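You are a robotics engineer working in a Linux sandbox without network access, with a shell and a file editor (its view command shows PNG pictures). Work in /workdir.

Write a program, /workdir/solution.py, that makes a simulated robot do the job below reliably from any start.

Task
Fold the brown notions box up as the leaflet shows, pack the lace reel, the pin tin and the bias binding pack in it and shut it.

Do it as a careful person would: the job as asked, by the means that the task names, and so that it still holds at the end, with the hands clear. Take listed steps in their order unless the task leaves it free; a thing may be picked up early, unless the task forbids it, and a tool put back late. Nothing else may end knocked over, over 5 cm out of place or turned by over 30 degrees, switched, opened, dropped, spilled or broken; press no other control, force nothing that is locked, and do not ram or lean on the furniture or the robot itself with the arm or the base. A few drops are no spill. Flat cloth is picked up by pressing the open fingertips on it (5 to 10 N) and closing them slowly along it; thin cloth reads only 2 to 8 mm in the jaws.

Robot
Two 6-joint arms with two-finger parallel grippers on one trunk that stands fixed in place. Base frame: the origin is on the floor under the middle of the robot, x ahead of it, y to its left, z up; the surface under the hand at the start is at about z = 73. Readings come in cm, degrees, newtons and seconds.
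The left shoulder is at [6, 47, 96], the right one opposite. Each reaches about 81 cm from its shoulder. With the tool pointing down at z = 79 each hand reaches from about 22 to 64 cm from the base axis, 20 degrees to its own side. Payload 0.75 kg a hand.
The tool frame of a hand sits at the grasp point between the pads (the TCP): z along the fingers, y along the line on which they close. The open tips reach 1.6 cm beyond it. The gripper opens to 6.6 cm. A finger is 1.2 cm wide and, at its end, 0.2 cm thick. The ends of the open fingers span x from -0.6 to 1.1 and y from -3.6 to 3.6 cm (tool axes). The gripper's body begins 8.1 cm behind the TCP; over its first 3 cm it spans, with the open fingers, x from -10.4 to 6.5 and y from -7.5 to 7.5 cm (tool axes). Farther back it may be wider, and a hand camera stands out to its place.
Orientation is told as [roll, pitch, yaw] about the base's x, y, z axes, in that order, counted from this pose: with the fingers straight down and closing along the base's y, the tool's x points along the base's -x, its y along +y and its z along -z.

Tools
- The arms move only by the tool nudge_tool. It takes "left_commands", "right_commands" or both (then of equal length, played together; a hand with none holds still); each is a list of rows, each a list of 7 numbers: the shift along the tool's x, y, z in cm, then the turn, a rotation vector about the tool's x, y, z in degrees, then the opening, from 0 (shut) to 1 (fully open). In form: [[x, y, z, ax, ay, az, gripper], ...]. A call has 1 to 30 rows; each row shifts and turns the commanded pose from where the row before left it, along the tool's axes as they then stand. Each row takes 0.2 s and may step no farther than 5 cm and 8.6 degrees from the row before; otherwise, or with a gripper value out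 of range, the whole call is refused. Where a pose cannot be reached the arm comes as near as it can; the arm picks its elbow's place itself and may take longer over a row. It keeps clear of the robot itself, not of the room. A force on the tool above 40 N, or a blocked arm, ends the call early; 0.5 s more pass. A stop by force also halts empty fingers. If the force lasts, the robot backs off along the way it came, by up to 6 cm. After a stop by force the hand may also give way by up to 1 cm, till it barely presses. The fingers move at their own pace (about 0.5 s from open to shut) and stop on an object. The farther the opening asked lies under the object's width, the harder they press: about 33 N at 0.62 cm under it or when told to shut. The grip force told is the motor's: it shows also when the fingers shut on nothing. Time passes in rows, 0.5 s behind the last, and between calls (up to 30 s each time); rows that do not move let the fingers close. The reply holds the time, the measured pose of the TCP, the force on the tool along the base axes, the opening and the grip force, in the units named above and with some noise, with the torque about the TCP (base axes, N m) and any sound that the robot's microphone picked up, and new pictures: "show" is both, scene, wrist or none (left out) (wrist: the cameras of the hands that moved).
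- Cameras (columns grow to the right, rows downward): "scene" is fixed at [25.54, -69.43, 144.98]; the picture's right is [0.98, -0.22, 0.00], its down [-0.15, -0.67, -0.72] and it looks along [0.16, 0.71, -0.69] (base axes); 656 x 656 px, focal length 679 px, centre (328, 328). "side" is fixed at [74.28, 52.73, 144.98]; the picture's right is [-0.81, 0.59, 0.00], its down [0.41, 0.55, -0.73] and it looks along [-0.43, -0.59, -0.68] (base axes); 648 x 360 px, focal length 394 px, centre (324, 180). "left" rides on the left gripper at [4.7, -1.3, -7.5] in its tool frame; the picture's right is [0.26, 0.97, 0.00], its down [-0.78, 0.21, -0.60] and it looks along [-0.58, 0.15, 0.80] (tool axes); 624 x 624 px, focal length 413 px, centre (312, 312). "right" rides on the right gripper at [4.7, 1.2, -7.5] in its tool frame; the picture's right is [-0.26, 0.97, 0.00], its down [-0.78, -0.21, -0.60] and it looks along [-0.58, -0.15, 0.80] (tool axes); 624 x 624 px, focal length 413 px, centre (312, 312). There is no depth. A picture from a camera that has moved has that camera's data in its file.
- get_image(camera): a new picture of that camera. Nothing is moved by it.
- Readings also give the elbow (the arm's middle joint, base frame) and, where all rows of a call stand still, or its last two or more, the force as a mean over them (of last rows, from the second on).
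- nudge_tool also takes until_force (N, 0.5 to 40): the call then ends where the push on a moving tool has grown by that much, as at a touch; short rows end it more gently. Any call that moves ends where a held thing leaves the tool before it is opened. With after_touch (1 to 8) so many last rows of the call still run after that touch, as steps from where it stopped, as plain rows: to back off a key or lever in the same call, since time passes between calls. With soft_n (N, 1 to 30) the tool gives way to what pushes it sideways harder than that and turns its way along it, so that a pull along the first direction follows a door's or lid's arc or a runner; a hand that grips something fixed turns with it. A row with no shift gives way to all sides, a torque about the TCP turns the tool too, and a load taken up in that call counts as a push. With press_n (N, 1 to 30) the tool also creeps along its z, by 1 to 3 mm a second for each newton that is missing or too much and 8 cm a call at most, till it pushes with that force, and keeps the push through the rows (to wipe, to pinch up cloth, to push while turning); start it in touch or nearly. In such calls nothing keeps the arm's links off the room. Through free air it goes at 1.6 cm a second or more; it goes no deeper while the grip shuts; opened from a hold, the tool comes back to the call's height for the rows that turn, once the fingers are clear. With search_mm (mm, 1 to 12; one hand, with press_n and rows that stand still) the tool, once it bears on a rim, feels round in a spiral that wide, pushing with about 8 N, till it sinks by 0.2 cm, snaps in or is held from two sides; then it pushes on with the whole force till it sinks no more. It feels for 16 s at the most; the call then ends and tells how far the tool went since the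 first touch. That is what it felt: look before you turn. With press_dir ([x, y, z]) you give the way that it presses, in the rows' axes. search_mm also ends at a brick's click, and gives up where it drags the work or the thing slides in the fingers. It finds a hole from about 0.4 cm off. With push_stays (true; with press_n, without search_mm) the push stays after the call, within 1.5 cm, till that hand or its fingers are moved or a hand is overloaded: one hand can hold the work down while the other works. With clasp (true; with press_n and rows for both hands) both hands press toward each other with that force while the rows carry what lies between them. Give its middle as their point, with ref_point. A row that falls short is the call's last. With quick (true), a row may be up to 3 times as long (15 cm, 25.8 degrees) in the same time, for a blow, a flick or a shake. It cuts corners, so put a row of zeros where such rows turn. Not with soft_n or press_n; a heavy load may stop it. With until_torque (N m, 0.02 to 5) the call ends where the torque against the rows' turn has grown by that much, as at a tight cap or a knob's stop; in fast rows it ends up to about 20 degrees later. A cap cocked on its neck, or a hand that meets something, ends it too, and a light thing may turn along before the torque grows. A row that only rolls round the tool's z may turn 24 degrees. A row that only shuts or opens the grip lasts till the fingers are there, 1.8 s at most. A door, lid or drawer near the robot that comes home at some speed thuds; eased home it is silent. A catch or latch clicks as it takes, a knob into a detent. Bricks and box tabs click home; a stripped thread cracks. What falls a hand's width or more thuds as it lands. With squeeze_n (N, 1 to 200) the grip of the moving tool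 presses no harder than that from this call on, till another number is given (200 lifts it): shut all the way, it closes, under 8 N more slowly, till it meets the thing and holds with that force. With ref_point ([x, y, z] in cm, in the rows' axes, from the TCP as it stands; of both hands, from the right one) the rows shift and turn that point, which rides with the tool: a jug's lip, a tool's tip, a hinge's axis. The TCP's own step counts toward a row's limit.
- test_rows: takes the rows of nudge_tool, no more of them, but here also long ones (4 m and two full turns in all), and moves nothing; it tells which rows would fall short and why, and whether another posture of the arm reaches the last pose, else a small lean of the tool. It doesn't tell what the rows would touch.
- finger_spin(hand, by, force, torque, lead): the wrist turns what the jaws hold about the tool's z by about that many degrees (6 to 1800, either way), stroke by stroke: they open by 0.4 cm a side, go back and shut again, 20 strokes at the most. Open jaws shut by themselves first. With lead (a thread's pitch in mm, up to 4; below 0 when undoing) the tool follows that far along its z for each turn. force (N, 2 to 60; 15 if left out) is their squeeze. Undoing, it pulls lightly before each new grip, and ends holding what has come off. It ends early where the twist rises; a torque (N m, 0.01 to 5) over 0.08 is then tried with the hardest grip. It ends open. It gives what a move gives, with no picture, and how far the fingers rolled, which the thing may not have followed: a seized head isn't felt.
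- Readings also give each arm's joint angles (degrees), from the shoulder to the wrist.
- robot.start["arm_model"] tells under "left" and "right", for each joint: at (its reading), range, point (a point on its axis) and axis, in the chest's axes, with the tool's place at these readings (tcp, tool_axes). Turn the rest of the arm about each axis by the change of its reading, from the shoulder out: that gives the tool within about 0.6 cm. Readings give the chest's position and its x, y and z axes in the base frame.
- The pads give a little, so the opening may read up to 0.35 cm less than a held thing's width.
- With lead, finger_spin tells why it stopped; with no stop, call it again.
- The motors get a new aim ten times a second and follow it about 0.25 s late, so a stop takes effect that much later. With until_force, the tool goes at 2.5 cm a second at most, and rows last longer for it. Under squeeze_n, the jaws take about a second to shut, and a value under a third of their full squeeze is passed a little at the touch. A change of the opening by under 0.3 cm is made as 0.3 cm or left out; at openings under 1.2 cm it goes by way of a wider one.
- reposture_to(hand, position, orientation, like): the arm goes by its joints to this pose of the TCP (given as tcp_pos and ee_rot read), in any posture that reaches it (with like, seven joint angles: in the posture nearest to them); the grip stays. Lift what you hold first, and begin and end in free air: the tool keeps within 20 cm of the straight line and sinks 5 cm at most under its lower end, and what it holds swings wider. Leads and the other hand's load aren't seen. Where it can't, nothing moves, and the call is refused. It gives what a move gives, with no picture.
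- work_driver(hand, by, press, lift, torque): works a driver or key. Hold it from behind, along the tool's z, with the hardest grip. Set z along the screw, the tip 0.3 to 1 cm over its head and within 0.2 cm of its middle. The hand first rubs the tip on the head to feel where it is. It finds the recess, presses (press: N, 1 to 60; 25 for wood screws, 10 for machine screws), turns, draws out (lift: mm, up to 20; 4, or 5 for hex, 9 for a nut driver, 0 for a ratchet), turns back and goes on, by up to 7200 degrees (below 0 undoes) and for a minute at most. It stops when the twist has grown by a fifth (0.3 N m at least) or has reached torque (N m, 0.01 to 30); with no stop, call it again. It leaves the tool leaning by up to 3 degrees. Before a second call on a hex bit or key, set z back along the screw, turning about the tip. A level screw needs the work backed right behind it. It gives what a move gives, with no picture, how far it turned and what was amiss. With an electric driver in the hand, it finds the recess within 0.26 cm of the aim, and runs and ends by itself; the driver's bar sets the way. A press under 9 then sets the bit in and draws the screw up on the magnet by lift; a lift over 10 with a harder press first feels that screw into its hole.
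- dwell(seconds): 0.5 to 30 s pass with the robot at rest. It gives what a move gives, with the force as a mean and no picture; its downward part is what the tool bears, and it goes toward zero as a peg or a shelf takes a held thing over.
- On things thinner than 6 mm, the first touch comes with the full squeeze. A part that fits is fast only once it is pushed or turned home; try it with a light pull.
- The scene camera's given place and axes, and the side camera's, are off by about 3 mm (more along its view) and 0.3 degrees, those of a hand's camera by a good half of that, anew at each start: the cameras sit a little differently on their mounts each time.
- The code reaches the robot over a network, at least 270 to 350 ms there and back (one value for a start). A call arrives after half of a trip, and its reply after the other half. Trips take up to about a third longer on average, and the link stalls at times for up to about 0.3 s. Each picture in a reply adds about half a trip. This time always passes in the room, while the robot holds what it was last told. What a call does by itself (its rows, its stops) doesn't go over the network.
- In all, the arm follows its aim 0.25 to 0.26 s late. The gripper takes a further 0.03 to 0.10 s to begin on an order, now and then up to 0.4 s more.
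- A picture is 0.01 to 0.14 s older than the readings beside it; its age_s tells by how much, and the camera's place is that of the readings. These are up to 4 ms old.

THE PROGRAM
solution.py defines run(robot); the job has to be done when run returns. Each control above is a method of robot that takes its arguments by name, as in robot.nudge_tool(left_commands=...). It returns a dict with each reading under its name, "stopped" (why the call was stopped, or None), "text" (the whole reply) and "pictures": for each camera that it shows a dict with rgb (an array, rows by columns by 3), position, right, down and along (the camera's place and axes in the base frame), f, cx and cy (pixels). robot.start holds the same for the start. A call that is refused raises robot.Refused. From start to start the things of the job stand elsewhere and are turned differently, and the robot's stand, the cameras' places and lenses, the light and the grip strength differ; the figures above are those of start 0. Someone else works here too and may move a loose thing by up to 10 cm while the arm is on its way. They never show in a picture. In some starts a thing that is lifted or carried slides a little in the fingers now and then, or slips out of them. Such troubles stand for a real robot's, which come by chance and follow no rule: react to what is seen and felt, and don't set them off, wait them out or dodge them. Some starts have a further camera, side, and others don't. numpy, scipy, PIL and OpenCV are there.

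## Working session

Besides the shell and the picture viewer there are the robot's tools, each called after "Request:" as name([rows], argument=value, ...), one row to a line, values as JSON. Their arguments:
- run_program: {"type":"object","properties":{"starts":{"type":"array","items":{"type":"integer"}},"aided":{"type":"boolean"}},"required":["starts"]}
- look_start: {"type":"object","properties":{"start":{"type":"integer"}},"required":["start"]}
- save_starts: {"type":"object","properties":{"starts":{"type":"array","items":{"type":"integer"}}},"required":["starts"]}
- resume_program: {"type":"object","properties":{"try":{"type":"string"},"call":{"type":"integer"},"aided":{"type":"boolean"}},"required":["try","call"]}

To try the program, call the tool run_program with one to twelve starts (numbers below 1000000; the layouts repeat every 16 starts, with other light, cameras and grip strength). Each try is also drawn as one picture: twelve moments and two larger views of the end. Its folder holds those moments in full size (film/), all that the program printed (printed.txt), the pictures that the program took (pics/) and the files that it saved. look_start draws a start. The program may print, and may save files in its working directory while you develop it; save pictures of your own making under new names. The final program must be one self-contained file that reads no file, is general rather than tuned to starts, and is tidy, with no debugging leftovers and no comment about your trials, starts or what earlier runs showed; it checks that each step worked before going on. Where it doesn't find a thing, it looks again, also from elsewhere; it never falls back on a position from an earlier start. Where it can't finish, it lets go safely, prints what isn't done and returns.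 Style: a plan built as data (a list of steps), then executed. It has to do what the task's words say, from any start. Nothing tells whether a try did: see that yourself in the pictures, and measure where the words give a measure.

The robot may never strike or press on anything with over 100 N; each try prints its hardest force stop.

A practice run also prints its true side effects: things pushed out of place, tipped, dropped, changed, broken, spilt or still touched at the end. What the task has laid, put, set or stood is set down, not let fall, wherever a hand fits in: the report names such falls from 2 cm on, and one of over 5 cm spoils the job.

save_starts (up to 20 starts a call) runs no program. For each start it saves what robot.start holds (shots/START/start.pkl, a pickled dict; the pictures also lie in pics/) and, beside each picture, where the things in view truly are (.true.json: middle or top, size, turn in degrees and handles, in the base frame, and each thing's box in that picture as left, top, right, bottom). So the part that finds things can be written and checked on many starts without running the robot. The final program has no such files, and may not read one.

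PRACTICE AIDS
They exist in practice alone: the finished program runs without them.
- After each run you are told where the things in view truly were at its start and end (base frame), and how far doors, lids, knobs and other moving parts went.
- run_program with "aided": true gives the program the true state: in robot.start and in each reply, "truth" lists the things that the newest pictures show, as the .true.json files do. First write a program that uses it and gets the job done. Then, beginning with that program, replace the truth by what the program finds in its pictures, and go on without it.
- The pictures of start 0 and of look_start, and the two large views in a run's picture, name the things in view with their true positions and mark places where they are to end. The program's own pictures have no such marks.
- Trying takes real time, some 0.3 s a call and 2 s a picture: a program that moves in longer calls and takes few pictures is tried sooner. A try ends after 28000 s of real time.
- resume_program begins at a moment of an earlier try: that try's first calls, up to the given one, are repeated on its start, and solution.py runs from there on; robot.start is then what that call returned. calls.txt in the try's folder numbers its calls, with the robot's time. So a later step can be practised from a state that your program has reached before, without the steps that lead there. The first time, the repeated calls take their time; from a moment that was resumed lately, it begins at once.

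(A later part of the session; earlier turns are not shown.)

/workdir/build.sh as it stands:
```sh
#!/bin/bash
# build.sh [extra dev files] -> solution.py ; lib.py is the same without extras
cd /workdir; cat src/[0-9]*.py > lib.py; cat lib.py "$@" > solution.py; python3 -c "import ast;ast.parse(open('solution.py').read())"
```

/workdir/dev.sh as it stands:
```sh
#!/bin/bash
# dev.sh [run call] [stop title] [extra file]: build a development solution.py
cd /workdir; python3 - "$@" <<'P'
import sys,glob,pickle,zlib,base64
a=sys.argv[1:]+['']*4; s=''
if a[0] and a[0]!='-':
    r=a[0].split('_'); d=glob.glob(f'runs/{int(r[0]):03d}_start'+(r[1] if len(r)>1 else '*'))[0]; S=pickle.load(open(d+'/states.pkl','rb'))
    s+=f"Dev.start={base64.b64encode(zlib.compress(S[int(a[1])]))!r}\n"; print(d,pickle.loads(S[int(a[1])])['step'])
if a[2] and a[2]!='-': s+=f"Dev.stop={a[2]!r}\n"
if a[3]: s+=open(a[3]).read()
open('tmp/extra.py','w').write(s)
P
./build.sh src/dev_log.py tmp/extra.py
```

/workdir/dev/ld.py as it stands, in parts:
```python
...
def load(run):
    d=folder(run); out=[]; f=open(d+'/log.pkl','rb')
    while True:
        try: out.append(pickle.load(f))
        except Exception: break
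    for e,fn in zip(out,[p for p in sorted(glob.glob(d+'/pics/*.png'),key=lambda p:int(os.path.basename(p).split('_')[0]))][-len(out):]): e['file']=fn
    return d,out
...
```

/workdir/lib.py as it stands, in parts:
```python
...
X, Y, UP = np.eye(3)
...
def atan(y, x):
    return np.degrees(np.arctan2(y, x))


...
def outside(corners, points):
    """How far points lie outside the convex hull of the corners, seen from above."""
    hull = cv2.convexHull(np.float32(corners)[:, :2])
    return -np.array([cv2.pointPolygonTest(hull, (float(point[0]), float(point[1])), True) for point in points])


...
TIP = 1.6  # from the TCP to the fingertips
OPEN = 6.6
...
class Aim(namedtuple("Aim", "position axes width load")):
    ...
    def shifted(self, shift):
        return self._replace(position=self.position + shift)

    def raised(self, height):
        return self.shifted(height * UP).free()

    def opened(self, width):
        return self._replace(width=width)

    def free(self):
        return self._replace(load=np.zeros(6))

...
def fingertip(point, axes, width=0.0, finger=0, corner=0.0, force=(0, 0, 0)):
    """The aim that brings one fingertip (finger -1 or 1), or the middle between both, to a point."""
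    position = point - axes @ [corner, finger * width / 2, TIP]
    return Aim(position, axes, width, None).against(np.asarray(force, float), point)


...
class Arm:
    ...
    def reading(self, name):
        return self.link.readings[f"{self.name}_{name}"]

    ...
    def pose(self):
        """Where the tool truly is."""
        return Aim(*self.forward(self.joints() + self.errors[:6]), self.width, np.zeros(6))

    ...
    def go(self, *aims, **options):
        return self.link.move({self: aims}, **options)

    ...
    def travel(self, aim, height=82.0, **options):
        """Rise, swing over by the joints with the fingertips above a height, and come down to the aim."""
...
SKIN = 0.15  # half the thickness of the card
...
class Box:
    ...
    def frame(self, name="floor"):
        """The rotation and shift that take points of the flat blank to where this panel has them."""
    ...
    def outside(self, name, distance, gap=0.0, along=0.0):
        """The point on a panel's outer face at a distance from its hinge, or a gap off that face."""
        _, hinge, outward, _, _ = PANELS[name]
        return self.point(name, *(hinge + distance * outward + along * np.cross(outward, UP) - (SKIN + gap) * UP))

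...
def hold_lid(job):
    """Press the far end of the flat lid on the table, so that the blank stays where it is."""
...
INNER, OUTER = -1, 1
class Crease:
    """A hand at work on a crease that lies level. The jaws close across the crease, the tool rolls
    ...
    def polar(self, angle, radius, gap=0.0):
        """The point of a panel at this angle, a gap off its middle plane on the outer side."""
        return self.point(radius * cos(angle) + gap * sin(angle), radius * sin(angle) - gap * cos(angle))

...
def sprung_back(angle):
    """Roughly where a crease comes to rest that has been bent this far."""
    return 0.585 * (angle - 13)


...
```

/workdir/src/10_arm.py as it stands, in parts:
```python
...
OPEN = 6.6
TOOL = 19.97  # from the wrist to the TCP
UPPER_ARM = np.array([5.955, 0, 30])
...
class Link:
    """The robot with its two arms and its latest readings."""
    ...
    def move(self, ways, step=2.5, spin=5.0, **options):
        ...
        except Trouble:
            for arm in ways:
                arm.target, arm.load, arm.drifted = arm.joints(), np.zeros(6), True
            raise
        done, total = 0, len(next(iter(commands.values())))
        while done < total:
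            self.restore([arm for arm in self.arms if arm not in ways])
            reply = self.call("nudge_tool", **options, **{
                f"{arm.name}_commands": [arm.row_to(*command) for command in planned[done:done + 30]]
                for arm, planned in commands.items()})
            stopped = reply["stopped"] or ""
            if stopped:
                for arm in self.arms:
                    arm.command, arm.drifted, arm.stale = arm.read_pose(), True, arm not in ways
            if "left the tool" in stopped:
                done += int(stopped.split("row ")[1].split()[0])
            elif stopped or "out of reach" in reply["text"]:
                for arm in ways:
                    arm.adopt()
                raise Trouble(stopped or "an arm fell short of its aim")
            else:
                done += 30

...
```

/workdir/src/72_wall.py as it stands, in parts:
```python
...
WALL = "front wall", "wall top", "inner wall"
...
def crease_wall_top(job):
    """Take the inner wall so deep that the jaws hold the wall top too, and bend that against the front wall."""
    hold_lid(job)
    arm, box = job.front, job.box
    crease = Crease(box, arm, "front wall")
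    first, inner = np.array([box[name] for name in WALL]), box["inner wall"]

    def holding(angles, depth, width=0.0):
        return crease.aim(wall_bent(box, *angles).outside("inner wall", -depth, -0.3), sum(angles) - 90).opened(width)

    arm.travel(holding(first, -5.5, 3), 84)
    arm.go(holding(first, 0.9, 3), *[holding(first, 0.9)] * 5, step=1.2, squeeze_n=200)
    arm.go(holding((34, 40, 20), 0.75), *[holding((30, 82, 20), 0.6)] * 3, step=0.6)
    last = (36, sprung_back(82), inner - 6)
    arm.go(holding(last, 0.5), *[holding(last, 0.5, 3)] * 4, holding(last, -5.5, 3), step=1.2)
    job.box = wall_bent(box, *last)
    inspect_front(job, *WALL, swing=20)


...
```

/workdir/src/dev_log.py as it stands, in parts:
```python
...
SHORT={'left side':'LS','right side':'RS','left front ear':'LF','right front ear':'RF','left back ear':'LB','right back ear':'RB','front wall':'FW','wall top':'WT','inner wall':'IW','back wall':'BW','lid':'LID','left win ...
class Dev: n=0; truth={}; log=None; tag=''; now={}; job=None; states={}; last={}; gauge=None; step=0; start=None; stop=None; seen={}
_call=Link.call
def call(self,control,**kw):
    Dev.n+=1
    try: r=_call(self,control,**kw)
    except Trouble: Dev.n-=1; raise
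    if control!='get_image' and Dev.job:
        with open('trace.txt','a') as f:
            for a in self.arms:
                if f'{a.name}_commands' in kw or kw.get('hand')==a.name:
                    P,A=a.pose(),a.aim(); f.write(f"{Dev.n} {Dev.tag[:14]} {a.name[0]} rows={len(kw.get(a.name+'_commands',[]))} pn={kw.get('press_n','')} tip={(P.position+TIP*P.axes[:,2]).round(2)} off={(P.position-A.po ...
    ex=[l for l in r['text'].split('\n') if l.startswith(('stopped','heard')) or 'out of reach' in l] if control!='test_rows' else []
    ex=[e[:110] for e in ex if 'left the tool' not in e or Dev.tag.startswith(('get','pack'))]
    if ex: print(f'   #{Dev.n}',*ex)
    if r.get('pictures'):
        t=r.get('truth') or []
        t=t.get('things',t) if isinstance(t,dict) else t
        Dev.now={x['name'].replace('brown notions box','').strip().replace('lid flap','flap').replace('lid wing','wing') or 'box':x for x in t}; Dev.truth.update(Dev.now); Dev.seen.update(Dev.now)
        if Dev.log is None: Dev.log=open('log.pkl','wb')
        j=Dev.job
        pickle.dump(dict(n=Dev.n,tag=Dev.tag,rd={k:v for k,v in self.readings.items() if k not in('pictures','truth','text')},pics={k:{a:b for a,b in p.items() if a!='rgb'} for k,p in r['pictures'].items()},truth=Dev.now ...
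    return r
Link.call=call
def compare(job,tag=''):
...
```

```bash
cd /workdir; cat dev/e29.py; echo ------; cat dev/e30.py; echo -----; cat runs/087_start5/trace.txt | tail -20; tail -20 runs/087_start5/printed.txt
```

```text
def tuck(s,h):
    O,e,n=s.b.hinge('FW'); sg=1 if (frame(-UP,-e)[:,0]@(shoulder(h)-O))>0 else -1
    G=lambda *W,**kw:s.go(**{h:list(W)},**kw); B=s.b.but()
    def lead(f,wt,iw,r,out=0): return B.but(FW=f,WT=wt,IW=iw).pt('IW',0,-12.41-r,-.15-out)
    def A(f,wt,iw,r,out=0,up=0,F=0,D=0,tilt=42,w=3.6):
        R=hinge_tool(-e,tilt,0,sg); return at(lead(f,wt,iw,r,out)+up*UP,R,w,sg,xc=0,F=F*e+D*UP)
    def P(wt,iw,r,F,D,N,hT=3.3):
        b=B.but(FW=88); l=lead(88,wt,iw,r); hT=min(hT,l[2]-O[2]); t=b.pt('FW',0,-6.9-hT,-.15); d=l-t
        R=hinge_tool(-e,np.degrees(np.arctan2(d[2],-d@e)),0,sg); w=np.linalg.norm(d)
        return at(t,R,w,-sg,g=max(0,w-.12-N/53),xc=0,F=F*e+D*UP)
    def say(tag=''):
        s.see(h,tag); p,R=s.true(h); w=s.rd[h+'_width']+.12; o=[]
        for k,f,v in(('IW',sg,-12.41),('FW',-sg,-6.9)):
            Q,c=s.b.T(k); x=Q.T@(p+R@[0,f*w/2,1.6]-c); o+=[v-x[1],-x[2]-.15]
        print('      r,gap,hT,gap',np.array(o),'left',s.rd['left_tcp_pos'],s.rd['left_ft_force'])
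    def T(f,tilt,w=6.,out=0,back=0,hT=3.5,F=0):
        R=hinge_tool(-e,tilt,0,sg); p=B.but(FW=f).pt('FW',0,-6.9-hT,-.15-out)
        return at(p-back*R[:,2],R,w,-sg,xc=0,F=F*e)
    f,wt,iw=[s.b.ang[k] for k in('FW','WT','IW')]; K=dict(w=4.7,tilt=34); r=3.6
    s.travel(h,A(f,wt,iw,r,1.5,3,**K),z=84); G(A(f,wt,iw,r,1.5,**K),A(55,wt+2,iw+2,r,F=1,**K),A(70,wt+5,iw+5,r,F=2,D=2,**K),A(82,wt+8,iw+8,r,F=2,D=3,**K),step=1); say()
    for wt,iw,r,F,D,N in((58,56,3.6,2,3,2),(66,65,3.6,2,4,3),(74,74,3.6,3,5,5),(78,82,3.7,4,7,6)):
        G(P(wt,iw,r,F,D,N),step=.4,turn=3); say(f'{wt} {iw}')
    G(*[P(80,90+2*i,3.8+.04*i,4,10,60) for i in range(6)],squeeze_n=25); say('shut')
    G(*[P(90,90,4,3,16,60)]*4,squeeze_n=200); say('down')
    p,R=s.arm[h].want(); G(*[(p,R,2.5)]*3,*[(p,R,6)]*3,(p+6*UP,R,6.6),log=0); s.see(h,'done')
def carry(s,h,sg=-1):
    O,e,n=s.b.hinge('FW'); G=lambda *W,**kw:s.go(**{h:list(W)},**kw)
    def P(f,rel,g=0,up=0):
        b=s.b.but(FW=f,WT=rel/2,IW=rel/2); z=hinge_tool(e,f+rel-90,0,sg)[:,2]
        return at(b.pt('IW',0,-12.4-2.5)+up*UP,hinge_tool(e,f+rel-90,0,sg),g=g,down=z)
    s.travel(h,P(0,82,4,4),z=78); G(P(0,82,4),*[P(0,82)]*4)
    G(P(15,80),P(30,74),P(45,66),step=1,squeeze_n=200); s.peek(h,'carry')
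    G(P(60,58),P(75,52),P(90,48),step=1); s.peek(h,'carry')
    G(P(75,58),P(60,70),P(47,80),step=1,log=0); s.letgo(h); s.see(h,'done')
def run(robot):
    b=Ex(robot,9,[38.9,-18.3,-1],dict(LS=80,RS=80,LF=80,RF=80,FW=40,WT=42,IW=39),['right'])
    a=b.arm['left']; p,R=a.want(); a.g=0; a.aim=a.row(a.q,0,wrench((12*UP,R@[0,0,1.6])))[:2]
    tuck(b,'right')
------
def run(robot):
    s=Ex(robot,9,[39.2,-18.0,0],dict(LS=88,RS=88,LF=90,RF=90,FW=90,WT=75,IW=104),['right']); h='right'
    G=lambda *W,**kw:s.go(**{h:list(W)},**kw)
    O,e,n=s.b.hinge('FW'); p=s.b.pt('WT',0,-11.7-.55,-.15); R=frame(-UP,np.cross(e,UP))
    if R[:,0]@(shoulder(h)-p)<0: R=R@Rz(180)
    s.travel(h,at(p+2*UP,R,0,g=1.5),z=82); G(at(p+.3*UP,R,g=1.5)); s.arm[h].frozen=True
    for F in(8,14,20,25,30):
        r=G(*[at(p+.3*UP,R,g=1.5)]*6,press_n=F,push_stays=True); print({k:v for k,v in r.items() if k not in('text','truth','pictures') and not k.startswith(('left','right','chest'))}); s.peek(h,str(F))
    s.arm[h].frozen=False; G(at(p+4*UP,R,g=6.6)); s.anchor(h); s.see(h); s.home(h); s.see()
-----
296 crease the wal r rows=6 pn= tip=[ 37.22 -26.44  82.01] off=[-0.03 -0.05 -0.06] rot=[-0.2  0.3  0.3] F=[2. 1. 5.] w=2.97 g=0.0  
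297 crease the wal r rows=11 pn= tip=[ 37.2  -25.08  75.75] off=[-0.11 -0.16 -0.1 ] rot=[-0.3  0.1 -0. ] F=[-5. -5.  6.] w=0.45 g=26.6  
298 crease the wal r rows=14 pn= tip=[ 37.17 -25.1   75.88] off=[-0.14  0.13  0.22] rot=[ 0.1 -0.1  0.1] F=[-7. -8.  8.] w=0.39 g=26.8  
299 crease the wal r rows=15 pn= tip=[ 37.34 -23.47  81.76] off=[-0.04 -0.13 -0.12] rot=[0.  0.5 0.1] F=[ 0. -0. -6.] w=3.03 g=0.0  
300 crease the wal r rows=3 pn= tip=[ 37.18 -23.34  84.87] off=[-0.21  0.   -0.13] rot=[0.  0.3 0.2] F=[-0. -1. -6.] w=3.03 g=0.1  
301 crease the wal r rows=4 pn= tip=[ 32.1  -24.73  87.95] off=[ 0.05  0.09 -0.02] rot=[-0.1 -0.1  0.1] F=[ 6.  7. -2.] w=6.6 g=0.1  
303 roll the inner r rows=12 pn= tip=[ 37.34 -24.86  80.29] off=[-0.04  0.    0.06] rot=[-0.2  0.1  0.2] F=[2. 0. 4.] w=6.6 g=0.0  
304 roll the inner r rows=13 pn= tip=[ 37.17 -18.02  78.57] off=[-0.45  0.55  0.03] rot=[ 0.1 -0.   0.9] F=[-5. -6.  3.] w=6.6 g=0.0  
305 roll the inner r rows=20 pn= tip=[ 37.06 -19.34  74.7 ] off=[-0.5   0.74 -0.04] rot=[0.5 0.2 0.7] F=[0. 1. 8.] w=3.21 g=26.8  
306 roll the inner r rows=6 pn= tip=[ 36.93 -20.74  73.43] off=[-0.59 -0.03 -0.67] rot=[-0.6  1.   0.8] F=[ 1. -2. 12.] w=1.74 g=22.8  
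307 roll the inner r rows=5 pn= tip=[ 36.92 -21.12  73.32] off=[-0.6  -0.4  -0.66] rot=[-0.9  1.1  0.8] F=[-0. -4. 22.] w=1.68 g=21.4  
308 roll the inner r rows=12 pn= tip=[ 37.48 -20.9   79.81] off=[-0.06 -0.2  -0.17] rot=[-0.3  0.3  0.1] F=[ 0. -0. -7.] w=6.6 g=0.1  
309 roll the inner r rows=3 pn= tip=[ 37.41 -20.81  84.89] off=[-0.13 -0.12 -0.11] rot=[0.  0.3 0. ] F=[-0. -1. -6.] w=6.6 g=0.2  
310 roll the inner r rows=2 pn= tip=[ 33.17 -20.74  88.12] off=[ 0.1   0.1  -0.02] rot=[0.2 0.1 0.1] F=[ 7.  7. -2.] w=6.6 g=0.1  
312 roll the inner l rows=8 pn= tip=[38.36 13.18 76.33] off=[0.13 0.13 0.01] rot=[0.2 0.2 0.2] F=[ 7. -6. -7.] w=6.6 g=0.1  
313 roll the inner l rows=5 pn= tip=[38.33 13.34 87.89] off=[ 0.11  0.29 -0.1 ] rot=[0.5 0.3 0. ] F=[ 0. -1. -6.] w=6.6 g=0.2  
314 roll the inner r rows=5 pn= tip=[ 33.   -20.99  91.  ] off=[-0.06 -0.14 -0.14] rot=[-0.3  0.1  0.1] F=[ 0.  0. -7.] w=6.6 g=0.1  
315 roll the inner l rows=2 pn= tip=[38.25 13.31 89.85] off=[ 0.02  0.26 -0.15] rot=[0.3 0.  0.1] F=[ 0. -0. -7.] w=6.6 g=0.0  
316 roll the inner l rows=8 pn= tip=[30.13 32.99 97.52] off=[ 0.13 -0.01  0.12] rot=[-0.2 -0.1 -0.3] F=[ 7. -4.  2.] w=6.6 g=0.1  
317 roll the inner r rows=4 pn= tip=[ 30.14 -32.99  97.31] off=[ 0.13  0.01 -0.09] rot=[-0.1 -0.1 -0.1] F=[6. 4. 1.] w=6.6 g=0.2  
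295:crease the wall top #302 t=632 [ 37.8 -14.1  -2.3] [ 0.2  0.1 -0.3] FW=36/36 WT=38/38 IW=25/25
302:roll the inner wall over #311 t=656 [ 37.8 -14.1  -2.3] [ 0.2  0.1 -0.3] FW=45/42 WT=40/30! IW=47/33!
Not done: roll the inner wall over; lock the tabs
```

```bash
cd /workdir; cat >> src/dev_log.py <<'E'
def show(job,tag='',keys='FW WT IW RF LF RS LS BW LID',cam='scene'):
    job.link.call('get_image',camera=cam); N={SHORT[k]:v for k,v in Dev.now.items() if k in SHORT}; b=Dev.now.get('box',{})
    print('  ',tag,Dev.n,*(f"{s}={N[s]['now']:.0f}" for s in keys.split() if s in N),b.get('centre'),b.get('yaw'))
E
cat > tmp/x.py <<'E'
def roll_inner_wall(job):
    hold_lid(job)
    arm, box = job.front, job.box
    crease = Crease(box, arm, "front wall")
    wall, bent = box["front wall"], partial(wall_bent, box)

    def pushing(wall, gap=0.0, force=0.0):
        point = crease.polar(wall, 4.8, SKIN + gap) + crease.origin - crease.polar(max(wall, 56), 1.2)
        return fingertip(point, crease.axes(-34), 6.4, OUTER * crease.sense, 0, force * crease.outward)

    def clamping(top, inner, distance, inward, down, squeeze):
        ahead = bent(88, top, inner).outside("inner wall", distance)
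        behind = bent(88, top, inner).outside("front wall", min(3.3, (ahead - crease.origin)[2]))
        chord = ahead - behind
        axes, width = crease.axes(-atan(chord[2], -chord @ crease.outward)), np.linalg.norm(chord)
        aim = fingertip(behind, axes, width, OUTER * crease.sense, 0, inward * crease.outward + down * UP)
        return aim.opened(max(0, width - 0.12 - squeeze / 53))
    def say(tag):
        show(job,tag); p,R,w,_=arm.pose()
        print('      tips',*[(p+R@[0,f*crease.sense*w/2,TIP]-crease.origin).round(2) for f in (OUTER,INNER)],arm.reading('ft_force'),arm.reading('gripper_force'))
        job.link.call('get_image',camera=arm.name)
    arm.travel(pushing(wall, 0.7).shifted(-5 * crease.axes(-34)[:, 2]), 84)
    for a in (pushing(wall, 0.7), pushing(55, 0, 2), pushing(72, 0, 4.5), pushing(89, 0, 7)):
        arm.go(a,a,step=1); say('push')
    for stage in ((48, 34, 3.7, 7, 0, 0), (60, 54, 3.7, 3.5, 3, 2), (68, 63, 3.7, 3, 4, 3),(76, 72, 3.7, 3, 5, 5), (78, 82, 3.7, 4, 7, 6)):
        arm.go(clamping(*stage), step=0.4, spin=3); say(stage)
    raise Stop
PLAN=[s._replace(action=roll_inner_wall) if s.title.startswith('roll') else s for s in PLAN]
Dev.stop='lock'
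E
./dev.sh 87_5 302 - tmp/x.py
```

```text
runs/087_start5 roll the inner wall over
```

Request:
resume_program(try="087_start5", call=302, aided=true)

```text
start 5: the program ran to its end; ended at 663 s after 28 calls; force stops 0; side effects: notions box front is still touched; notions box roll is still touched; notions box inner is still touched; notions box lid is still touched; notions box flap is still touched; picture: runs/088_start5/film.png
truly, at the start (base frame, cm): brown notions box middle [43.2, -3.2, 73.1], turned -21.0 degrees; lace reel middle [71.1, 22.8, 73.9], turned 151.0 degrees; brown notions box inside top [43.3, -3.0, 73.3], turned -21.0 degrees; pin tin middle [35.5, -29.9, 73.9], turned 60.0 degrees; bias binding pack middle [41.3, 30.1, 73.8], turned -95.0 degrees; brown notions box inner wall middle [37.9, -17.0, 73.1], turned to 0.0 degrees (shut 90.0, open 0.0); brown notions box left front ear middle [29.5, -8.1, 73.1], turned to -0.0 degrees (shut 90.0, open 0.0); brown notions box wall top middle [38.9, -14.5, 73.1], turned to -0.0 degrees (shut 90.0, open 0.0); brown notions box front wall middle [39.9, -11.9, 73.1], turned to -0.0 degrees (shut 90.0, open 0.0); brown notions box left side middle [32.9, 0.8, 73.1], turned to 0.0 degrees (shut 90.0, open 0.0); brown notions box left back ear middle [36.2, 9.4, 73.1], turned to 0.0 degrees (shut 90.0, open 0.0); brown notions box left lid wing middle [40.5, 17.6, 73.1], turned to 0.0 degrees (shut 90.0, open 0.0); brown notions box right front ear middle [50.1, -16.0, 73.1], turned to -0.0 degrees (shut 90.0, open 0.0); brown notions box right side middle [53.6, -7.2, 73.1], turned to 0.0 degrees (shut 90.0, open 0.0); brown notions box lid middle [49.7, 13.7, 73.1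], turned to -0.0 degrees (shut 90.0, open 0.0); brown notions box back wall middle [46.6, 5.5, 73.1], turned to -0.0 degrees (shut 90.0, open 0.0)
truly, at the end (base frame, cm): brown notions box middle [37.7, -14.2, 73.5], turned -2.0 degrees; lace reel middle [59.9, 29.1, 73.9], turned 153.0 degrees; brown notions box inside top [37.7, -14.0, 73.6], turned -2.0 degrees; pin tin middle [35.9, -36.1, 73.9], turned 80.0 degrees; bias binding pack middle [38.5, 35.0, 73.8], turned -18.0 degrees; brown notions box front wall middle [37.5, -21.4, 76.2], turned to 79.8 degrees (shut 90.0, open 0.0); brown notions box lid flap middle [38.4, 12.3, 73.2], turned to 1.4 degrees (shut 90.0, open 0.0); brown notions box wall top middle [37.5, -21.7, 78.9], turned to 16.1 degrees (shut 90.0, open 0.0); brown notions box inner wall middle [37.5, -20.0, 81.0], turned to 33.4 degrees (shut 90.0, open 0.0); brown notions box left front ear middle [31.1, -20.6, 76.8], turned to 86.6 degrees (shut 90.0, open 0.0); brown notions box right front ear middle [43.9, -21.0, 76.8], turned to 86.6 degrees (shut 90.0, open 0.0); brown notions box lid middle [38.2, 3.9, 73.1], turned to -0.0 degrees (shut 90.0, open 0.0); brown notions box left side middle [28.5, -13.8, 75.8], turned to 75.9 degrees (shut 90.0, open 0.0); brown notions box right side middle [46.9, -14.3, 75.8], turned to 76.1 degrees (shut 90.0, open 0.0); brown notions box left lid wing middle [28.2, 4.5, 73.2], turned to 0.2 degrees (shut 90.0, open 0.0); brown notions box right lid wing middle [48.2, 3.9, 73.2], turned to 0.1 degrees (shut 90.0, open 0.0)
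truly, parts that move: brown notions box inner wall turns from 90 (shut) to 0 (open) degrees: 0 at the start, 0 to 35.8 on the way, 33.4 at the end; brown notions box left front ear turns from 90 (shut) to 0 (open) degrees: -0 at the start, -0 to 86.6 on the way, 86.6 at the end; brown notions box wall top turns from 90 (shut) to 0 (open) degrees: -0 at the start, -0 to 74.5 on the way, 16.1 at the end; brown notions box front wall turns from 90 (shut) to 0 (open) degrees: -0 at the start, -0 to 79.8 on the way, 79.8 at the end; brown notions box left side turns from 90 (shut) to 0 (open) degrees: 0 at the start, 0 to 77.7 on the way, 75.9 at the end; brown notions box left back ear turns from 90 (shut) to 0 (open) degrees: 0 at the start, 0 to 84.1 on the way, 83.7 at the end; brown notions box left lid wing turns from 90 (shut) to 0 (open) degrees: 0 at the start, 0 to 0.2 on the way, 0.2 at the end; brown notions box right front ear turns from 90 (shut) to 0 (open) degrees: -0 at the start, -0 to 86.6 on the way, 86.6 at the end
   push 305 FW=36 WT=38 IW=25 RF=79 LF=80 RS=78 LS=78 LID=-0 [37.6, -14.2, 73.2] -2.0
      tips [-0.29 -3.92  0.93] [-0.03  1.56  4.6 ] [-5.2, -4.2, 5.4] 0.1
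   push 308 FW=43 WT=38 IW=25 RF=79 LF=80 RS=78 LS=78 LID=1 [37.6, -14.2, 73.6] -2.0
      tips [-0.4  -2.2   2.67] [-0.18  3.27  6.36] [-0.4, -1.4, -6.3] 0.0
   push 311 FW=50 WT=38 IW=25 RF=79 LF=80 RS=78 LS=78 LID=3 [37.6, -14.2, 74.2] -2.0
      tips [-0.42 -0.98  3.23] [-0.24  4.48  6.94] [-0.9, -2.7, -7.1] 0.0
   push 314 FW=43 WT=38 IW=25 RF=79 LF=80 RS=78 LS=78 LID=6 [37.6, -14.0, 75.5] -2.0
      tips [-0.32  0.24  3.59] [-0.17  5.7   7.29] [-6.5, -7.0, 3.3] 0.1
   (48, 34, 3.7, 7, 0, 0) 317 FW=40 WT=38 IW=25 RF=79 LF=80 RS=78 LS=78 LID=6 [37.7, -14.0, 75.9] -2.0
      tips [-0.55  1.01  3.49] [-0.49  5.1   6.23] [1.8, 0.7, 2.9] 0.1
   (60, 54, 3.7, 3.5, 3, 2) 320 FW=57 WT=38 IW=32 RF=80 LF=80 RS=78 LS=78 LID=6 [37.7, -14.0, 75.6] -2.0
      tips [-0.61  0.1   2.99] [-0.49  4.17  3.59] [-7.7, -6.7, 1.9] 0.4
   (68, 63, 3.7, 3, 4, 3) 323 FW=70 IW=32 RF=84 LF=84 RS=76 LS=76 LID=4 [37.7, -14.1, 74.8] -2.0
      tips [-0.54  0.01  2.52] [-0.42  3.58  2.52] [-7.6, -7.5, 2.8] 1.4
   (76, 72, 3.7, 3, 5, 5) 326 FW=76 IW=33 RF=85 LF=85 RS=76 LS=76 LID=-0 [37.7, -14.1, 74.3] -2.0
      tips [-0.48  0.16  1.9 ] [-0.4   3.27  1.91] [-0.6, -0.2, 9.0] 24.5
   (78, 82, 3.7, 4, 7, 6) 329 FW=80 WT=16 IW=36 RF=86 LF=86 RS=76 LS=76 LID=-0 [37.7, -14.2, 73.6] -2.0
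      tips [-0.47  0.07  1.41] [-0.39  3.19  1.44] [-0.1, -0.3, 7.9] 24.5
302:roll the inner wall over #330 t=661 [ 37.8 -14.1  -2.3] [ 0.1  0.1 -0.3] LS=80/76! LF=81/87! RF=79/87! FW=36/80! WT=38/16! IW=25/34!
stop at 330
```

```bash
cd /workdir
cat > tmp/x.py <<'E'
def roll_inner_wall(job):
    hold_lid(job)
    arm, box = job.front, job.box
    crease = Crease(box, arm, "front wall")
    (wall,top,inner), bent = [box[n] for n in WALL], partial(wall_bent, box)

    def pushing(wall, more, inward=0, down=0, gap=0.0):
        point = bent(wall, top + more, inner + more).outside("inner wall", 3.6, gap)
        return fingertip(point, crease.axes(-34), 4.7, INNER * crease.sense, 0, inward * crease.outward + down * UP)

    def clamping(top, inner, distance, inward, down, squeeze):
        ahead = bent(88, top, inner).outside("inner wall", distance)
        behind = bent(88, top, inner).outside("front wall", min(3.3, (ahead - crease.origin)[2]))
        chord = ahead - behind
        axes, width = crease.axes(-atan(chord[2], -chord @ crease.outward)), np.linalg.norm(chord)
        aim = fingertip(behind, axes, width, OUTER * crease.sense, 0, inward * crease.outward + down * UP)
        return aim.opened(max(0, width - 0.12 - squeeze / 53))
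    def say(tag):
        show(job,tag); p,R,w,_=arm.pose()
        print('      tips',*[(p+R@[0,f*crease.sense*w/2,TIP]-crease.origin).round(2)[1:] for f in (OUTER,INNER)],arm.reading('ft_force'),arm.reading('gripper_force'))
    arm.travel(pushing(wall, 0, gap=1.5).raised(3), 84)
    arm.go(pushing(wall, 0, gap=1.5))
    for a in (pushing(55,2,1), pushing(70,5,2,2), pushing(82,8,2,3)):
        arm.go(a,step=1); say('push')
    for stage in ((58, 56, 3.6, 2, 3, 2), (66, 65, 3.6, 2, 4, 3), (74, 74, 3.6, 3, 5, 5), (78, 82, 3.7, 4, 7, 6)):
        arm.go(clamping(*stage), step=0.4, spin=3); say(stage)
    arm.go(*(clamping(80, 90 + 2 * row, 3.8 + 0.04 * row, 4, 10, 60) for row in range(6)), squeeze_n=25); say('shut')
    arm.go(*[clamping(90, 90, 4, 3, 16, 60)] * 4, squeeze_n=200); say('down')
    aim = arm.aim().free()
    arm.go(*[aim.opened(2.5)] * 3, *[aim.opened(6)] * 3, aim.opened(OPEN).raised(6)); say('end')
    raise Stop
PLAN=[s._replace(action=roll_inner_wall) if s.title.startswith('roll') else s for s in PLAN]
Dev.stop='lock'
E
./dev.sh 87_5 302 - tmp/x.py
```

```text
runs/087_start5 roll the inner wall over
```

Request:
resume_program(try="087_start5", call=302, aided=true)

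```text
start 5: the program ran to its end; ended at 682 s after 35 calls; force stops 1, the hardest at 40 N; side effects: notions box lid is still touched; notions box flap is still touched; picture: runs/089_start5/film.png
truly, at the start (base frame, cm): brown notions box middle [43.2, -3.2, 73.1], turned -21.0 degrees; lace reel middle [71.1, 22.8, 73.9], turned 151.0 degrees; brown notions box inside top [43.3, -3.0, 73.3], turned -21.0 degrees; pin tin middle [35.5, -29.9, 73.9], turned 60.0 degrees; bias binding pack middle [41.3, 30.1, 73.8], turned -95.0 degrees; brown notions box inner wall middle [37.9, -17.0, 73.1], turned to 0.0 degrees (shut 90.0, open 0.0); brown notions box left front ear middle [29.5, -8.1, 73.1], turned to -0.0 degrees (shut 90.0, open 0.0); brown notions box wall top middle [38.9, -14.5, 73.1], turned to -0.0 degrees (shut 90.0, open 0.0); brown notions box front wall middle [39.9, -11.9, 73.1], turned to -0.0 degrees (shut 90.0, open 0.0); brown notions box left side middle [32.9, 0.8, 73.1], turned to 0.0 degrees (shut 90.0, open 0.0); brown notions box left back ear middle [36.2, 9.4, 73.1], turned to 0.0 degrees (shut 90.0, open 0.0); brown notions box left lid wing middle [40.5, 17.6, 73.1], turned to 0.0 degrees (shut 90.0, open 0.0); brown notions box right front ear middle [50.1, -16.0, 73.1], turned to -0.0 degrees (shut 90.0, open 0.0); brown notions box right side middle [53.6, -7.2, 73.1], turned to 0.0 degrees (shut 90.0, open 0.0); brown notions box lid middle [49.7, 13.7, 73.1], turned to -0.0 degrees (shut 90.0, open 0.0); brown notions box back wall middle [46.6, 5.5, 73.1], turned to -0.0 degrees (shut 90.0, open 0.0)
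truly, at the end (base frame, cm): brown notions box middle [38.4, -14.0, 73.2], turned 0.0 degrees; lace reel middle [59.9, 29.1, 73.9], turned 153.0 degrees; brown notions box inside top [38.4, -13.8, 73.3], turned 0.0 degrees; pin tin middle [35.9, -36.1, 73.9], turned 80.0 degrees; bias binding pack middle [38.5, 35.0, 73.8], turned -18.0 degrees; brown notions box lid flap middle [38.5, 12.5, 73.2], turned to 1.2 degrees (shut 90.0, open 0.0); brown notions box inner wall middle [38.4, -21.7, 78.6], turned to 62.3 degrees (shut 90.0, open 0.0); brown notions box wall top middle [38.4, -23.9, 77.3], turned to 40.6 degrees (shut 90.0, open 0.0); brown notions box front wall middle [38.4, -22.4, 75.0], turned to 51.5 degrees (shut 90.0, open 0.0); brown notions box left front ear middle [32.2, -21.0, 76.0], turned to 79.9 degrees (shut 90.0, open 0.0); brown notions box lid middle [38.5, 4.1, 73.2], turned to -0.0 degrees (shut 90.0, open 0.0); brown notions box right front ear middle [44.6, -21.1, 76.0], turned to 80.3 degrees (shut 90.0, open 0.0); brown notions box left side middle [29.4, -14.0, 75.5], turned to 80.2 degrees (shut 90.0, open 0.0); brown notions box left lid wing middle [28.5, 4.5, 73.2], turned to 0.2 degrees (shut 90.0, open 0.0); brown notions box right lid wing middle [48.5, 4.4, 73.2], turned to 0.1 degrees (shut 90.0, open 0.0); brown notions box right side middle [47.5, -14.0, 75.5], turned to 81.1 degrees (shut 90.0, open 0.0)
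truly, parts that move: brown notions box inner wall turns from 90 (shut) to 0 (open) degrees: 0 at the start, 0 to 110.5 on the way, 62.3 at the end; brown notions box left front ear turns from 90 (shut) to 0 (open) degrees: -0 at the start, -0 to 106.8 on the way, 79.9 at the end; brown notions box wall top turns from 90 (shut) to 0 (open) degrees: -0 at the start, -0 to 74.4 on the way, 40.6 at the end; brown notions box front wall turns from 90 (shut) to 0 (open) degrees: -0 at the start, -0 to 91.7 on the way, 51.5 at the end; brown notions box left side turns from 90 (shut) to 0 (open) degrees: 0 at the start, 0 to 88.4 on the way, 80.2 at the end; brown notions box left back ear turns from 90 (shut) to 0 (open) degrees: 0 at the start, 0 to 0 on the way, 0 at the end; brown notions box left lid wing turns from 90 (shut) to 0 (open) degrees: 0 at the start, 0 to 0.2 on the way, 0.2 at the end; brown notions box right front ear turns from 90 (shut) to 0 (open) degrees: -0 at the start, -0 to 105.8 on the way, 80.3 at the end
   push 306 FW=52 WT=40 IW=33 RF=79 LF=80 RS=78 LS=78 LID=-0 [37.6, -14.2, 73.2] -2.0
      tips [-4.9   5.02] [-1.02  7.63] [-5.9, -4.0, 4.6] 0.1
   push 308 FW=62 WT=47 IW=38 RF=81 LF=81 RS=77 LS=77 LID=-0 [37.6, -14.2, 73.2] -2.0
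      tips [-2.53  4.59] [1.36 7.2 ] [-5.8, -4.3, 3.8] 0.0
   #309 stopped in row 2 (right hand): the force on the tool passed its limit at 40 N (the readings are from after the
302:roll the inner wall over #309 t=644 [ 37.8 -14.1  -2.3] [ 0.2  0.1 -0.3] FW=36/62! WT=38/47! IW=25/38!
roll the inner wall over: stopped in row 2 (right hand): the force on the tool passed its limit at 40 N (the readings are from after the stop); the commanded pose is now the measured one
   push 317 FW=50 WT=40 IW=33 RF=79 LF=80 RS=76 LS=76 LID=-0 [38.0, -14.2, 73.2] -1.0
      tips [-4.94  5.06] [-1.03  7.68] [-6.2, -4.3, 4.2] 0.0
   push 319 FW=61 WT=48 IW=39 RF=80 LF=80 RS=76 LS=76 LID=-0 [38.0, -14.2, 73.2] -1.0
      tips [-2.5  4.6] [1.38 7.21] [-6.6, -4.3, 4.5] 0.0
   push 321 FW=81 WT=37 IW=33 RF=88 LF=89 RS=75 LS=75 LID=-0 [38.2, -14.0, 73.2] -1.0
      tips [-1.08  4.63] [2.69 7.23] [-11.8, -12.1, 26.4] 0.0
   (58, 56, 3.6, 2, 3, 2) 323 FW=92 WT=44 IW=55 RF=106 LF=107 RS=84 LS=85 LID=-0 [38.2, -14.0, 73.1] -1.0
      tips [0.09 4.07] [3.95 4.79] [-10.8, -11.6, 21.9] 0.1
   (66, 65, 3.6, 2, 4, 3) 325 FW=91 WT=38 IW=72 RF=102 LF=103 RS=86 LS=86 LID=-0 [38.2, -14.0, 73.1] -1.0
      tips [0.21 4.32] [3.69 4.38] [-15.0, -15.0, 31.0] 1.0
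   (74, 74, 3.6, 3, 5, 5) 327 FW=88 WT=71 IW=78 RF=89 LF=89 RS=88 LS=88 LID=-0 [38.3, -14.0, 73.2] -1.0
      tips [-0.06  2.29] [2.73 2.29] [-2.7, -0.1, 1.4] 1.4
   (78, 82, 3.7, 4, 7, 6) 330 FW=88 WT=73 IW=87 RF=90 LF=89 RS=88 LS=88 LID=-0 [38.3, -14.0, 73.1] 0.0
      tips [0.1  2.21] [1.87 2.2 ] [-3.6, -2.8, -0.2] 3.8
   shut 333 FW=90 WT=70 IW=110 RF=90 LF=90 RS=88 LS=88 LID=-0 [38.4, -14.0, 73.2] 0.0
      tips [0.2  1.73] [1.04 1.74] [-2.1, -5.8, 21.6] 23.5
   down 335 FW=90 WT=71 IW=109 RF=90 LF=90 RS=88 LS=88 LID=-0 [38.4, -14.0, 73.2] 0.0
      tips [0.21 1.6 ] [1.05 1.62] [-3.8, -7.2, 26.7] 23.6
   end 337 FW=52 WT=41 IW=62 RF=80 LF=80 RS=81 LS=80 LID=-0 [38.4, -14.0, 73.2] 0.0
      tips [-2.84  7.36] [3.76 7.48] [-0.6, -1.0, -6.0] 0.1
313:roll the inner wall over #337 t=681 [ 37.8 -14.1  -2.3] [-0.6 -0.1 -2.3] FW=36/52! IW=25/62!
stop at 337
```

```bash
cd /workdir; python3 - <<'E'
import re
p='src/10_arm.py'; s=open(p).read()
s=s.replace('TOOL = 19.97  #','ROWS = 30  # to a call\nTOOL = 19.97  #').replace('planned[done:done + 30]','planned[done:done + ROWS]').replace('done += 30','done += ROWS')
open(p,'w').write(s)
p='src/dev_log.py'; s=open(p).read()
s=s.replace("gauge=None;","gauge=None; watch=None; keys='FW WT IW RF LF RS LS';")
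s=s.replace("""    return r
Link.call=call""","""    if control=='nudge_tool' and Dev.watch and Dev.tag.startswith(Dev.watch):
        A=[a for a in self.arms if f'{a.name}_commands' in kw]; b=Dev.job.box; ax,o=b.frame(); t=''
        for a in A:
            p,R,w,_=a.pose(); T=[ax.T@(p+R@[0,f*w/2,TIP]-o) for f in(-1,1)]
            if T[0][2]<Dev.low: t+=f" {a.name[0]} {T[0].round(1)}{T[1].round(1) if w>.6 else ''} F={np.array(a.reading('ft_force')).round(0)} g={a.reading('gripper_force'):.0f}"
        if t: show(Dev.job,t,Dev.keys)
    return r
Link.call=call""").replace("watch=None;","watch=None; low=9;")
s=s.replace("print('  ',tag,Dev.n,*(f\"{s}={N[s]['now']:.0f}\" for s in keys.split() if s in N),b.get('centre'),b.get('yaw'))","print(' ',Dev.n,*(f\"{s}={N[s]['now']:.0f}\" for s in keys.split() if s in N),*b.get('centre',()),b.get('yaw'),tag)")
open(p,'w').write(s)
p='src/72_wall.py'; s=open(p).read()
a=s.index('def roll_inner_wall'); b=s.index('    aim = arm.aim().free()\n    arm.go(*[aim.opened(2.5)]')
s=s[:a]+'''def roll_inner_wall(job):
    """Roll the inner wall over the ears with one finger, then squeeze both walls until the tabs catch."""
    hold_lid(job)
    arm, box = job.front, job.box
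    crease = Crease(box, arm, "front wall")
    (wall, top, inner), bent = (box[name] for name in WALL), partial(wall_bent, box)

    def pushing(*angles, gap=0.0, roll=-34, inward=0.0, down=0.0):
        point = bent(*angles).outside("inner wall", 3.6, gap)
        return fingertip(point, crease.axes(roll), OPEN, INNER * crease.sense, 0,
                         inward * crease.outward + down * UP).opened(OPEN)

    def clamping(wall, top, inner, distance, gap, inward, down, squeeze):
        ahead = bent(wall, top, inner).outside("inner wall", distance)
        behind = bent(wall, top, inner).outside("front wall", min(3.2, (ahead - crease.origin)[2]), gap)
        chord = ahead - behind
        axes, width = crease.axes(-atan(chord[2], -chord @ crease.outward)), np.linalg.norm(chord)
        aim = fingertip(behind, axes, width, OUTER * crease.sense, 0, inward * crease.outward + down * UP)
        return aim.opened(max(0, width - 0.12 - squeeze / 53))

    # front wall, wall top, inner wall; the fingers' places on them; push inward, push down, squeeze
    stages = np.array([(72, 52, 46, 3.8, 1.5, 2, 3, 0), (88, 52, 42, 3.6, 0, 3, 3, 0), (88, 60, 54, 3.6, 0, 2, 3, 2),
                       (88, 68, 63, 3.6, 0, 2, 4, 3), (88, 74, 74, 3.6, 0, 3, 5, 5), (88, 78, 82, 3.7, 0, 4, 7, 6)])
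    arm.travel(pushing(wall, top, inner, gap=1.5).raised(3), 84)
    arm.go(pushing(wall, top, inner, gap=1.5), pushing(wall + 12, top + 3, inner + 4, inward=1),
           pushing(62, top + 7, max(inner, 38), inward=2, down=2), step=1)
    arm.go(*(clamping(*stage) for pair in zip(stages, stages[1:]) for stage in np.linspace(*pair, 3, endpoint=False)),
           clamping(*stages[-1]), step=0.5, spin=3)
    arm.go(*(clamping(88, 80, 90 + 2 * row, 3.8 + 0.04 * row, 0, 4, 10, 60) for row in range(6)), squeeze_n=25)
    arm.go(*[clamping(88, 90, 90, 4, 0, 3, 16, 60)] * 4, squeeze_n=200)
'''+s[b:]
s=s.replace("holding((30, 82, 20), 0.6)","holding((30, 94, 20), 0.6)").replace("sprung_back(82), inner - 6","sprung_back(88), inner - 6")
open(p,'w').write(s)
E
cat > tmp/x.py <<'E'
Dev.watch='roll'; ROWS=6
E
./dev.sh 87_5 295 - tmp/x.py || ./dev.sh 85_5 295 - tmp/x.py; python3 -c "
import pickle,glob
for r in ('085','086','087'):
  for d in glob.glob(f'runs/{r}_*'): print(d,[(k,pickle.loads(v)['step']) for k,v in pickle.load(open(d+'/states.pkl','rb')).items()][-4:])"
```

```text
runs/087_start5 crease the wall top
runs/085_start5 [(287, 'fold the front wall up'), (295, 'crease the wall top'), (302, 'crease the wall top'), (309, 'crease the wall top')]
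runs/086_start5 [(309, 'roll the inner wall over'), (315, 'roll the inner wall over'), (321, 'roll the inner wall over'), (327, 'roll the inner wall over')]
runs/087_start5 [(295, 'crease the wall top'), (302, 'roll the inner wall over')]
```

Request:
resume_program(try="087_start5", call=295, aided=true)

```text
start 5: the program ran to its end; ended at 787 s after 125 calls; force stops 3, the hardest at 49 N; side effects: none; picture: runs/090_start5/film.png
truly, at the start (base frame, cm): brown notions box middle [43.2, -3.2, 73.1], turned -21.0 degrees; lace reel middle [71.1, 22.8, 73.9], turned 151.0 degrees; brown notions box inside top [43.3, -3.0, 73.3], turned -21.0 degrees; pin tin middle [35.5, -29.9, 73.9], turned 60.0 degrees; bias binding pack middle [41.3, 30.1, 73.8], turned -95.0 degrees; brown notions box inner wall middle [37.9, -17.0, 73.1], turned to 0.0 degrees (shut 90.0, open 0.0); brown notions box left front ear middle [29.5, -8.1, 73.1], turned to -0.0 degrees (shut 90.0, open 0.0); brown notions box wall top middle [38.9, -14.5, 73.1], turned to -0.0 degrees (shut 90.0, open 0.0); brown notions box front wall middle [39.9, -11.9, 73.1], turned to -0.0 degrees (shut 90.0, open 0.0); brown notions box left side middle [32.9, 0.8, 73.1], turned to 0.0 degrees (shut 90.0, open 0.0); brown notions box left back ear middle [36.2, 9.4, 73.1], turned to 0.0 degrees (shut 90.0, open 0.0); brown notions box left lid wing middle [40.5, 17.6, 73.1], turned to 0.0 degrees (shut 90.0, open 0.0); brown notions box right front ear middle [50.1, -16.0, 73.1], turned to -0.0 degrees (shut 90.0, open 0.0); brown notions box right side middle [53.6, -7.2, 73.1], turned to 0.0 degrees (shut 90.0, open 0.0); brown notions box lid middle [49.7, 13.7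, 73.1], turned to -0.0 degrees (shut 90.0, open 0.0); brown notions box back wall middle [46.6, 5.5, 73.1], turned to -0.0 degrees (shut 90.0, open 0.0)
truly, at the end (base frame, cm): brown notions box middle [37.9, -14.2, 73.2], turned -1.0 degrees; lace reel middle [59.9, 29.1, 73.9], turned 153.0 degrees; brown notions box inside top [37.9, -14.0, 73.3], turned -1.0 degrees; pin tin middle [35.9, -36.1, 73.9], turned 80.0 degrees; bias binding pack middle [38.5, 35.0, 73.8], turned -18.0 degrees; brown notions box inner wall middle [37.7, -21.9, 78.9], turned to 44.8 degrees (shut 90.0, open 0.0); brown notions box wall top middle [37.6, -23.9, 77.3], turned to 48.9 degrees (shut 90.0, open 0.0); brown notions box left front ear middle [31.5, -21.1, 76.0], turned to 80.1 degrees (shut 90.0, open 0.0); brown notions box front wall middle [37.7, -22.5, 75.1], turned to 52.6 degrees (shut 90.0, open 0.0); brown notions box right front ear middle [43.9, -21.3, 76.0], turned to 80.7 degrees (shut 90.0, open 0.0); brown notions box left side middle [28.8, -14.0, 75.5], turned to 80.2 degrees (shut 90.0, open 0.0); brown notions box lid flap middle [38.4, 12.3, 73.2], turned to 1.1 degrees (shut 90.0, open 0.0); folded red blouse middle [46.8, 51.5, 75.7], turned -89.0 degrees; brown notions box right side middle [46.9, -14.4, 75.5], turned to 81.1 degrees (shut 90.0, open 0.0); brown notions box left back ear middle [31.6, -7.2, 76.0], turned to 83.8 degrees (shut 90.0, open 0.0); folded red blouse middle [47.5, 50.7, 73.9], turned -91.0 degrees
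truly, parts that move: brown notions box inner wall turns from 90 (shut) to 0 (open) degrees: 0 at the start, 0 to 78.8 on the way, 44.8 at the end; brown notions box left front ear turns from 90 (shut) to 0 (open) degrees: -0 at the start, -0 to 126.2 on the way, 80.1 at the end; brown notions box wall top turns from 90 (shut) to 0 (open) degrees: -0 at the start, -0 to 87.6 on the way, 48.9 at the end; brown notions box front wall turns from 90 (shut) to 0 (open) degrees: -0 at the start, -0 to 91.7 on the way, 52.6 at the end; brown notions box left side turns from 90 (shut) to 0 (open) degrees: 0 at the start, 0 to 92.2 on the way, 80.2 at the end; brown notions box left back ear turns from 90 (shut) to 0 (open) degrees: 0 at the start, 0 to 84.1 on the way, 83.8 at the end; brown notions box left lid wing turns from 90 (shut) to 0 (open) degrees: 0 at the start, 0 to 0.2 on the way, 0.2 at the end; brown notions box right front ear turns from 90 (shut) to 0 (open) degrees: -0 at the start, -0 to 125.8 on the way, 80.7 at the end
 on the tool passed its limit at 40 N (the readings are from after the stop); the commanded pose is now the measured one
  372 FW=89 WT=61 IW=52 RF=93 LF=92 RS=85 LS=86 37.8 -14.2 73.2 -1.0  l [-1.9 23.9  0.4][ 2.6 28.8  0.3] F=[-0.  1. 14.] g=0
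  374 FW=70 IW=35 RF=85 LF=85 RS=81 LS=80 37.8 -14.1 75.3 -1.0  r [ 0.1 -7.5  7.7][-0.  -2.1  7.9] F=[-1. -0. -7.] g=0
  379 FW=52 WT=45 IW=35 RF=81 LF=80 LS=80 37.8 -14.2 73.2 -1.0  r [  0.1 -17.4   9. ][  0.1 -11.9  12.6] F=[ 9.  2. -5.] g=0
  381 FW=52 WT=45 IW=35 RF=81 LF=80 LS=80 37.8 -14.2 73.2 -1.0  r [  0.  -17.4   6.6][ -0.  -11.9  10.3] F=[1. 0. 4.] g=0
  383 FW=52 WT=45 IW=35 RF=81 LF=80 RS=81 LS=80 37.8 -14.2 73.2 -1.0  r [ -0.2 -14.8   3.5][-0.2 -9.3  7.2] F=[-6. -3.  4.] g=0
  385 FW=65 IW=37 RF=83 LF=83 RS=80 LS=78 37.8 -14.2 73.2 -1.0  r [ -0.3 -11.3   2.9][-0.3 -5.8  6.6] F=[-7. -4.  4.] g=0
  387 FW=82 IW=41 RF=102 LF=104 RS=81 LS=80 37.8 -14.2 73.2 -1.0  r [-0.3 -8.5  2.8][-0.3 -3.7  5.6] F=[-1. -2. -4.] g=0
  389 FW=91 WT=53 IW=44 RF=114 LF=117 RS=86 LS=86 37.8 -14.2 73.1 -1.0  r [-0.2 -6.9  3.2][-0.2 -2.7  4.8] F=[-5. -6.  7.] g=3
  391 FW=91 IW=57 RF=112 LF=116 RS=87 LS=88 37.8 -14.2 73.1 -1.0  r [-0.1 -6.9  4.1][-0.2 -2.8  4.5] F=[-12. -12.  24.] g=5
  393 FW=88 WT=83 IW=68 RF=89 LF=89 RS=88 LS=88 37.8 -14.2 73.2 -1.0  r [-0.  -7.1  2.1][-0.  -4.3  2. ] F=[-2. -2. -0.] g=1
  395 FW=88 WT=83 IW=68 RF=89 LF=89 RS=88 LS=88 37.8 -14.2 73.2 -1.0  l [-1.8 23.9  0.4][ 2.6 28.8  0.3] F=[ 2. -3. 15.] g=0
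  397 FW=90 WT=88 IW=71 RF=91 LF=91 RS=89 LS=89 37.9 -14.2 73.1 -1.0  r [ 0.1 -6.9  2. ][ 0.1 -4.9  1.9] F=[ 0. -4.  9.] g=5
  399 FW=90 WT=84 IW=78 RF=90 LF=90 RS=89 LS=89 37.9 -14.2 73.1 -1.0  r [ 0.2 -6.9  1.9][ 0.1 -5.1  1.9] F=[-3. -4. 27.] g=23
  401 FW=90 WT=84 IW=79 RF=90 LF=90 RS=89 LS=89 37.9 -14.2 73.1 -1.0  r [ 0.2 -6.9  1.8][ 0.2 -5.1  1.8] F=[-3. -2. 32.] g=23
  403 FW=89 WT=86 IW=78 RF=90 LF=90 RS=89 LS=89 37.9 -14.2 73.2 -1.0  r [-0.4 -7.4  0.5][-0.4 -4.8  0.6] F=[-0.  4. -6.] g=1
  405 FW=53 IW=45 RF=81 LF=80 RS=81 LS=80 37.9 -14.2 73.2 -1.0  r [ 0.1 -9.7  7.3][ 0.1 -3.1  7.4] F=[-1.  0. -7.] g=0
376:roll the inner wall over #409 t=770 [ 38.1 -12.9  -2.1] [ 0.2  1.3 -1.1] FW=45/53! WT=41/49! IW=52/45!
Not done: roll the inner wall over; lock the tabs
  411 FW=53 WT=49 IW=45 RF=81 LF=80 LS=80 37.9 -14.2 73.2 -1.0  l [-2.2 22.8  0.4][ 2.4 27.5  0.4] F=[ 4. -4. -1.] g=0
  413 FW=53 WT=49 IW=45 RF=81 LF=80 LS=80 37.9 -14.2 73.2 -1.0  l [-2.9 23.3  3.8][ 1.8 28.   3.8] F=[ 6. -6. -6.] g=0
```

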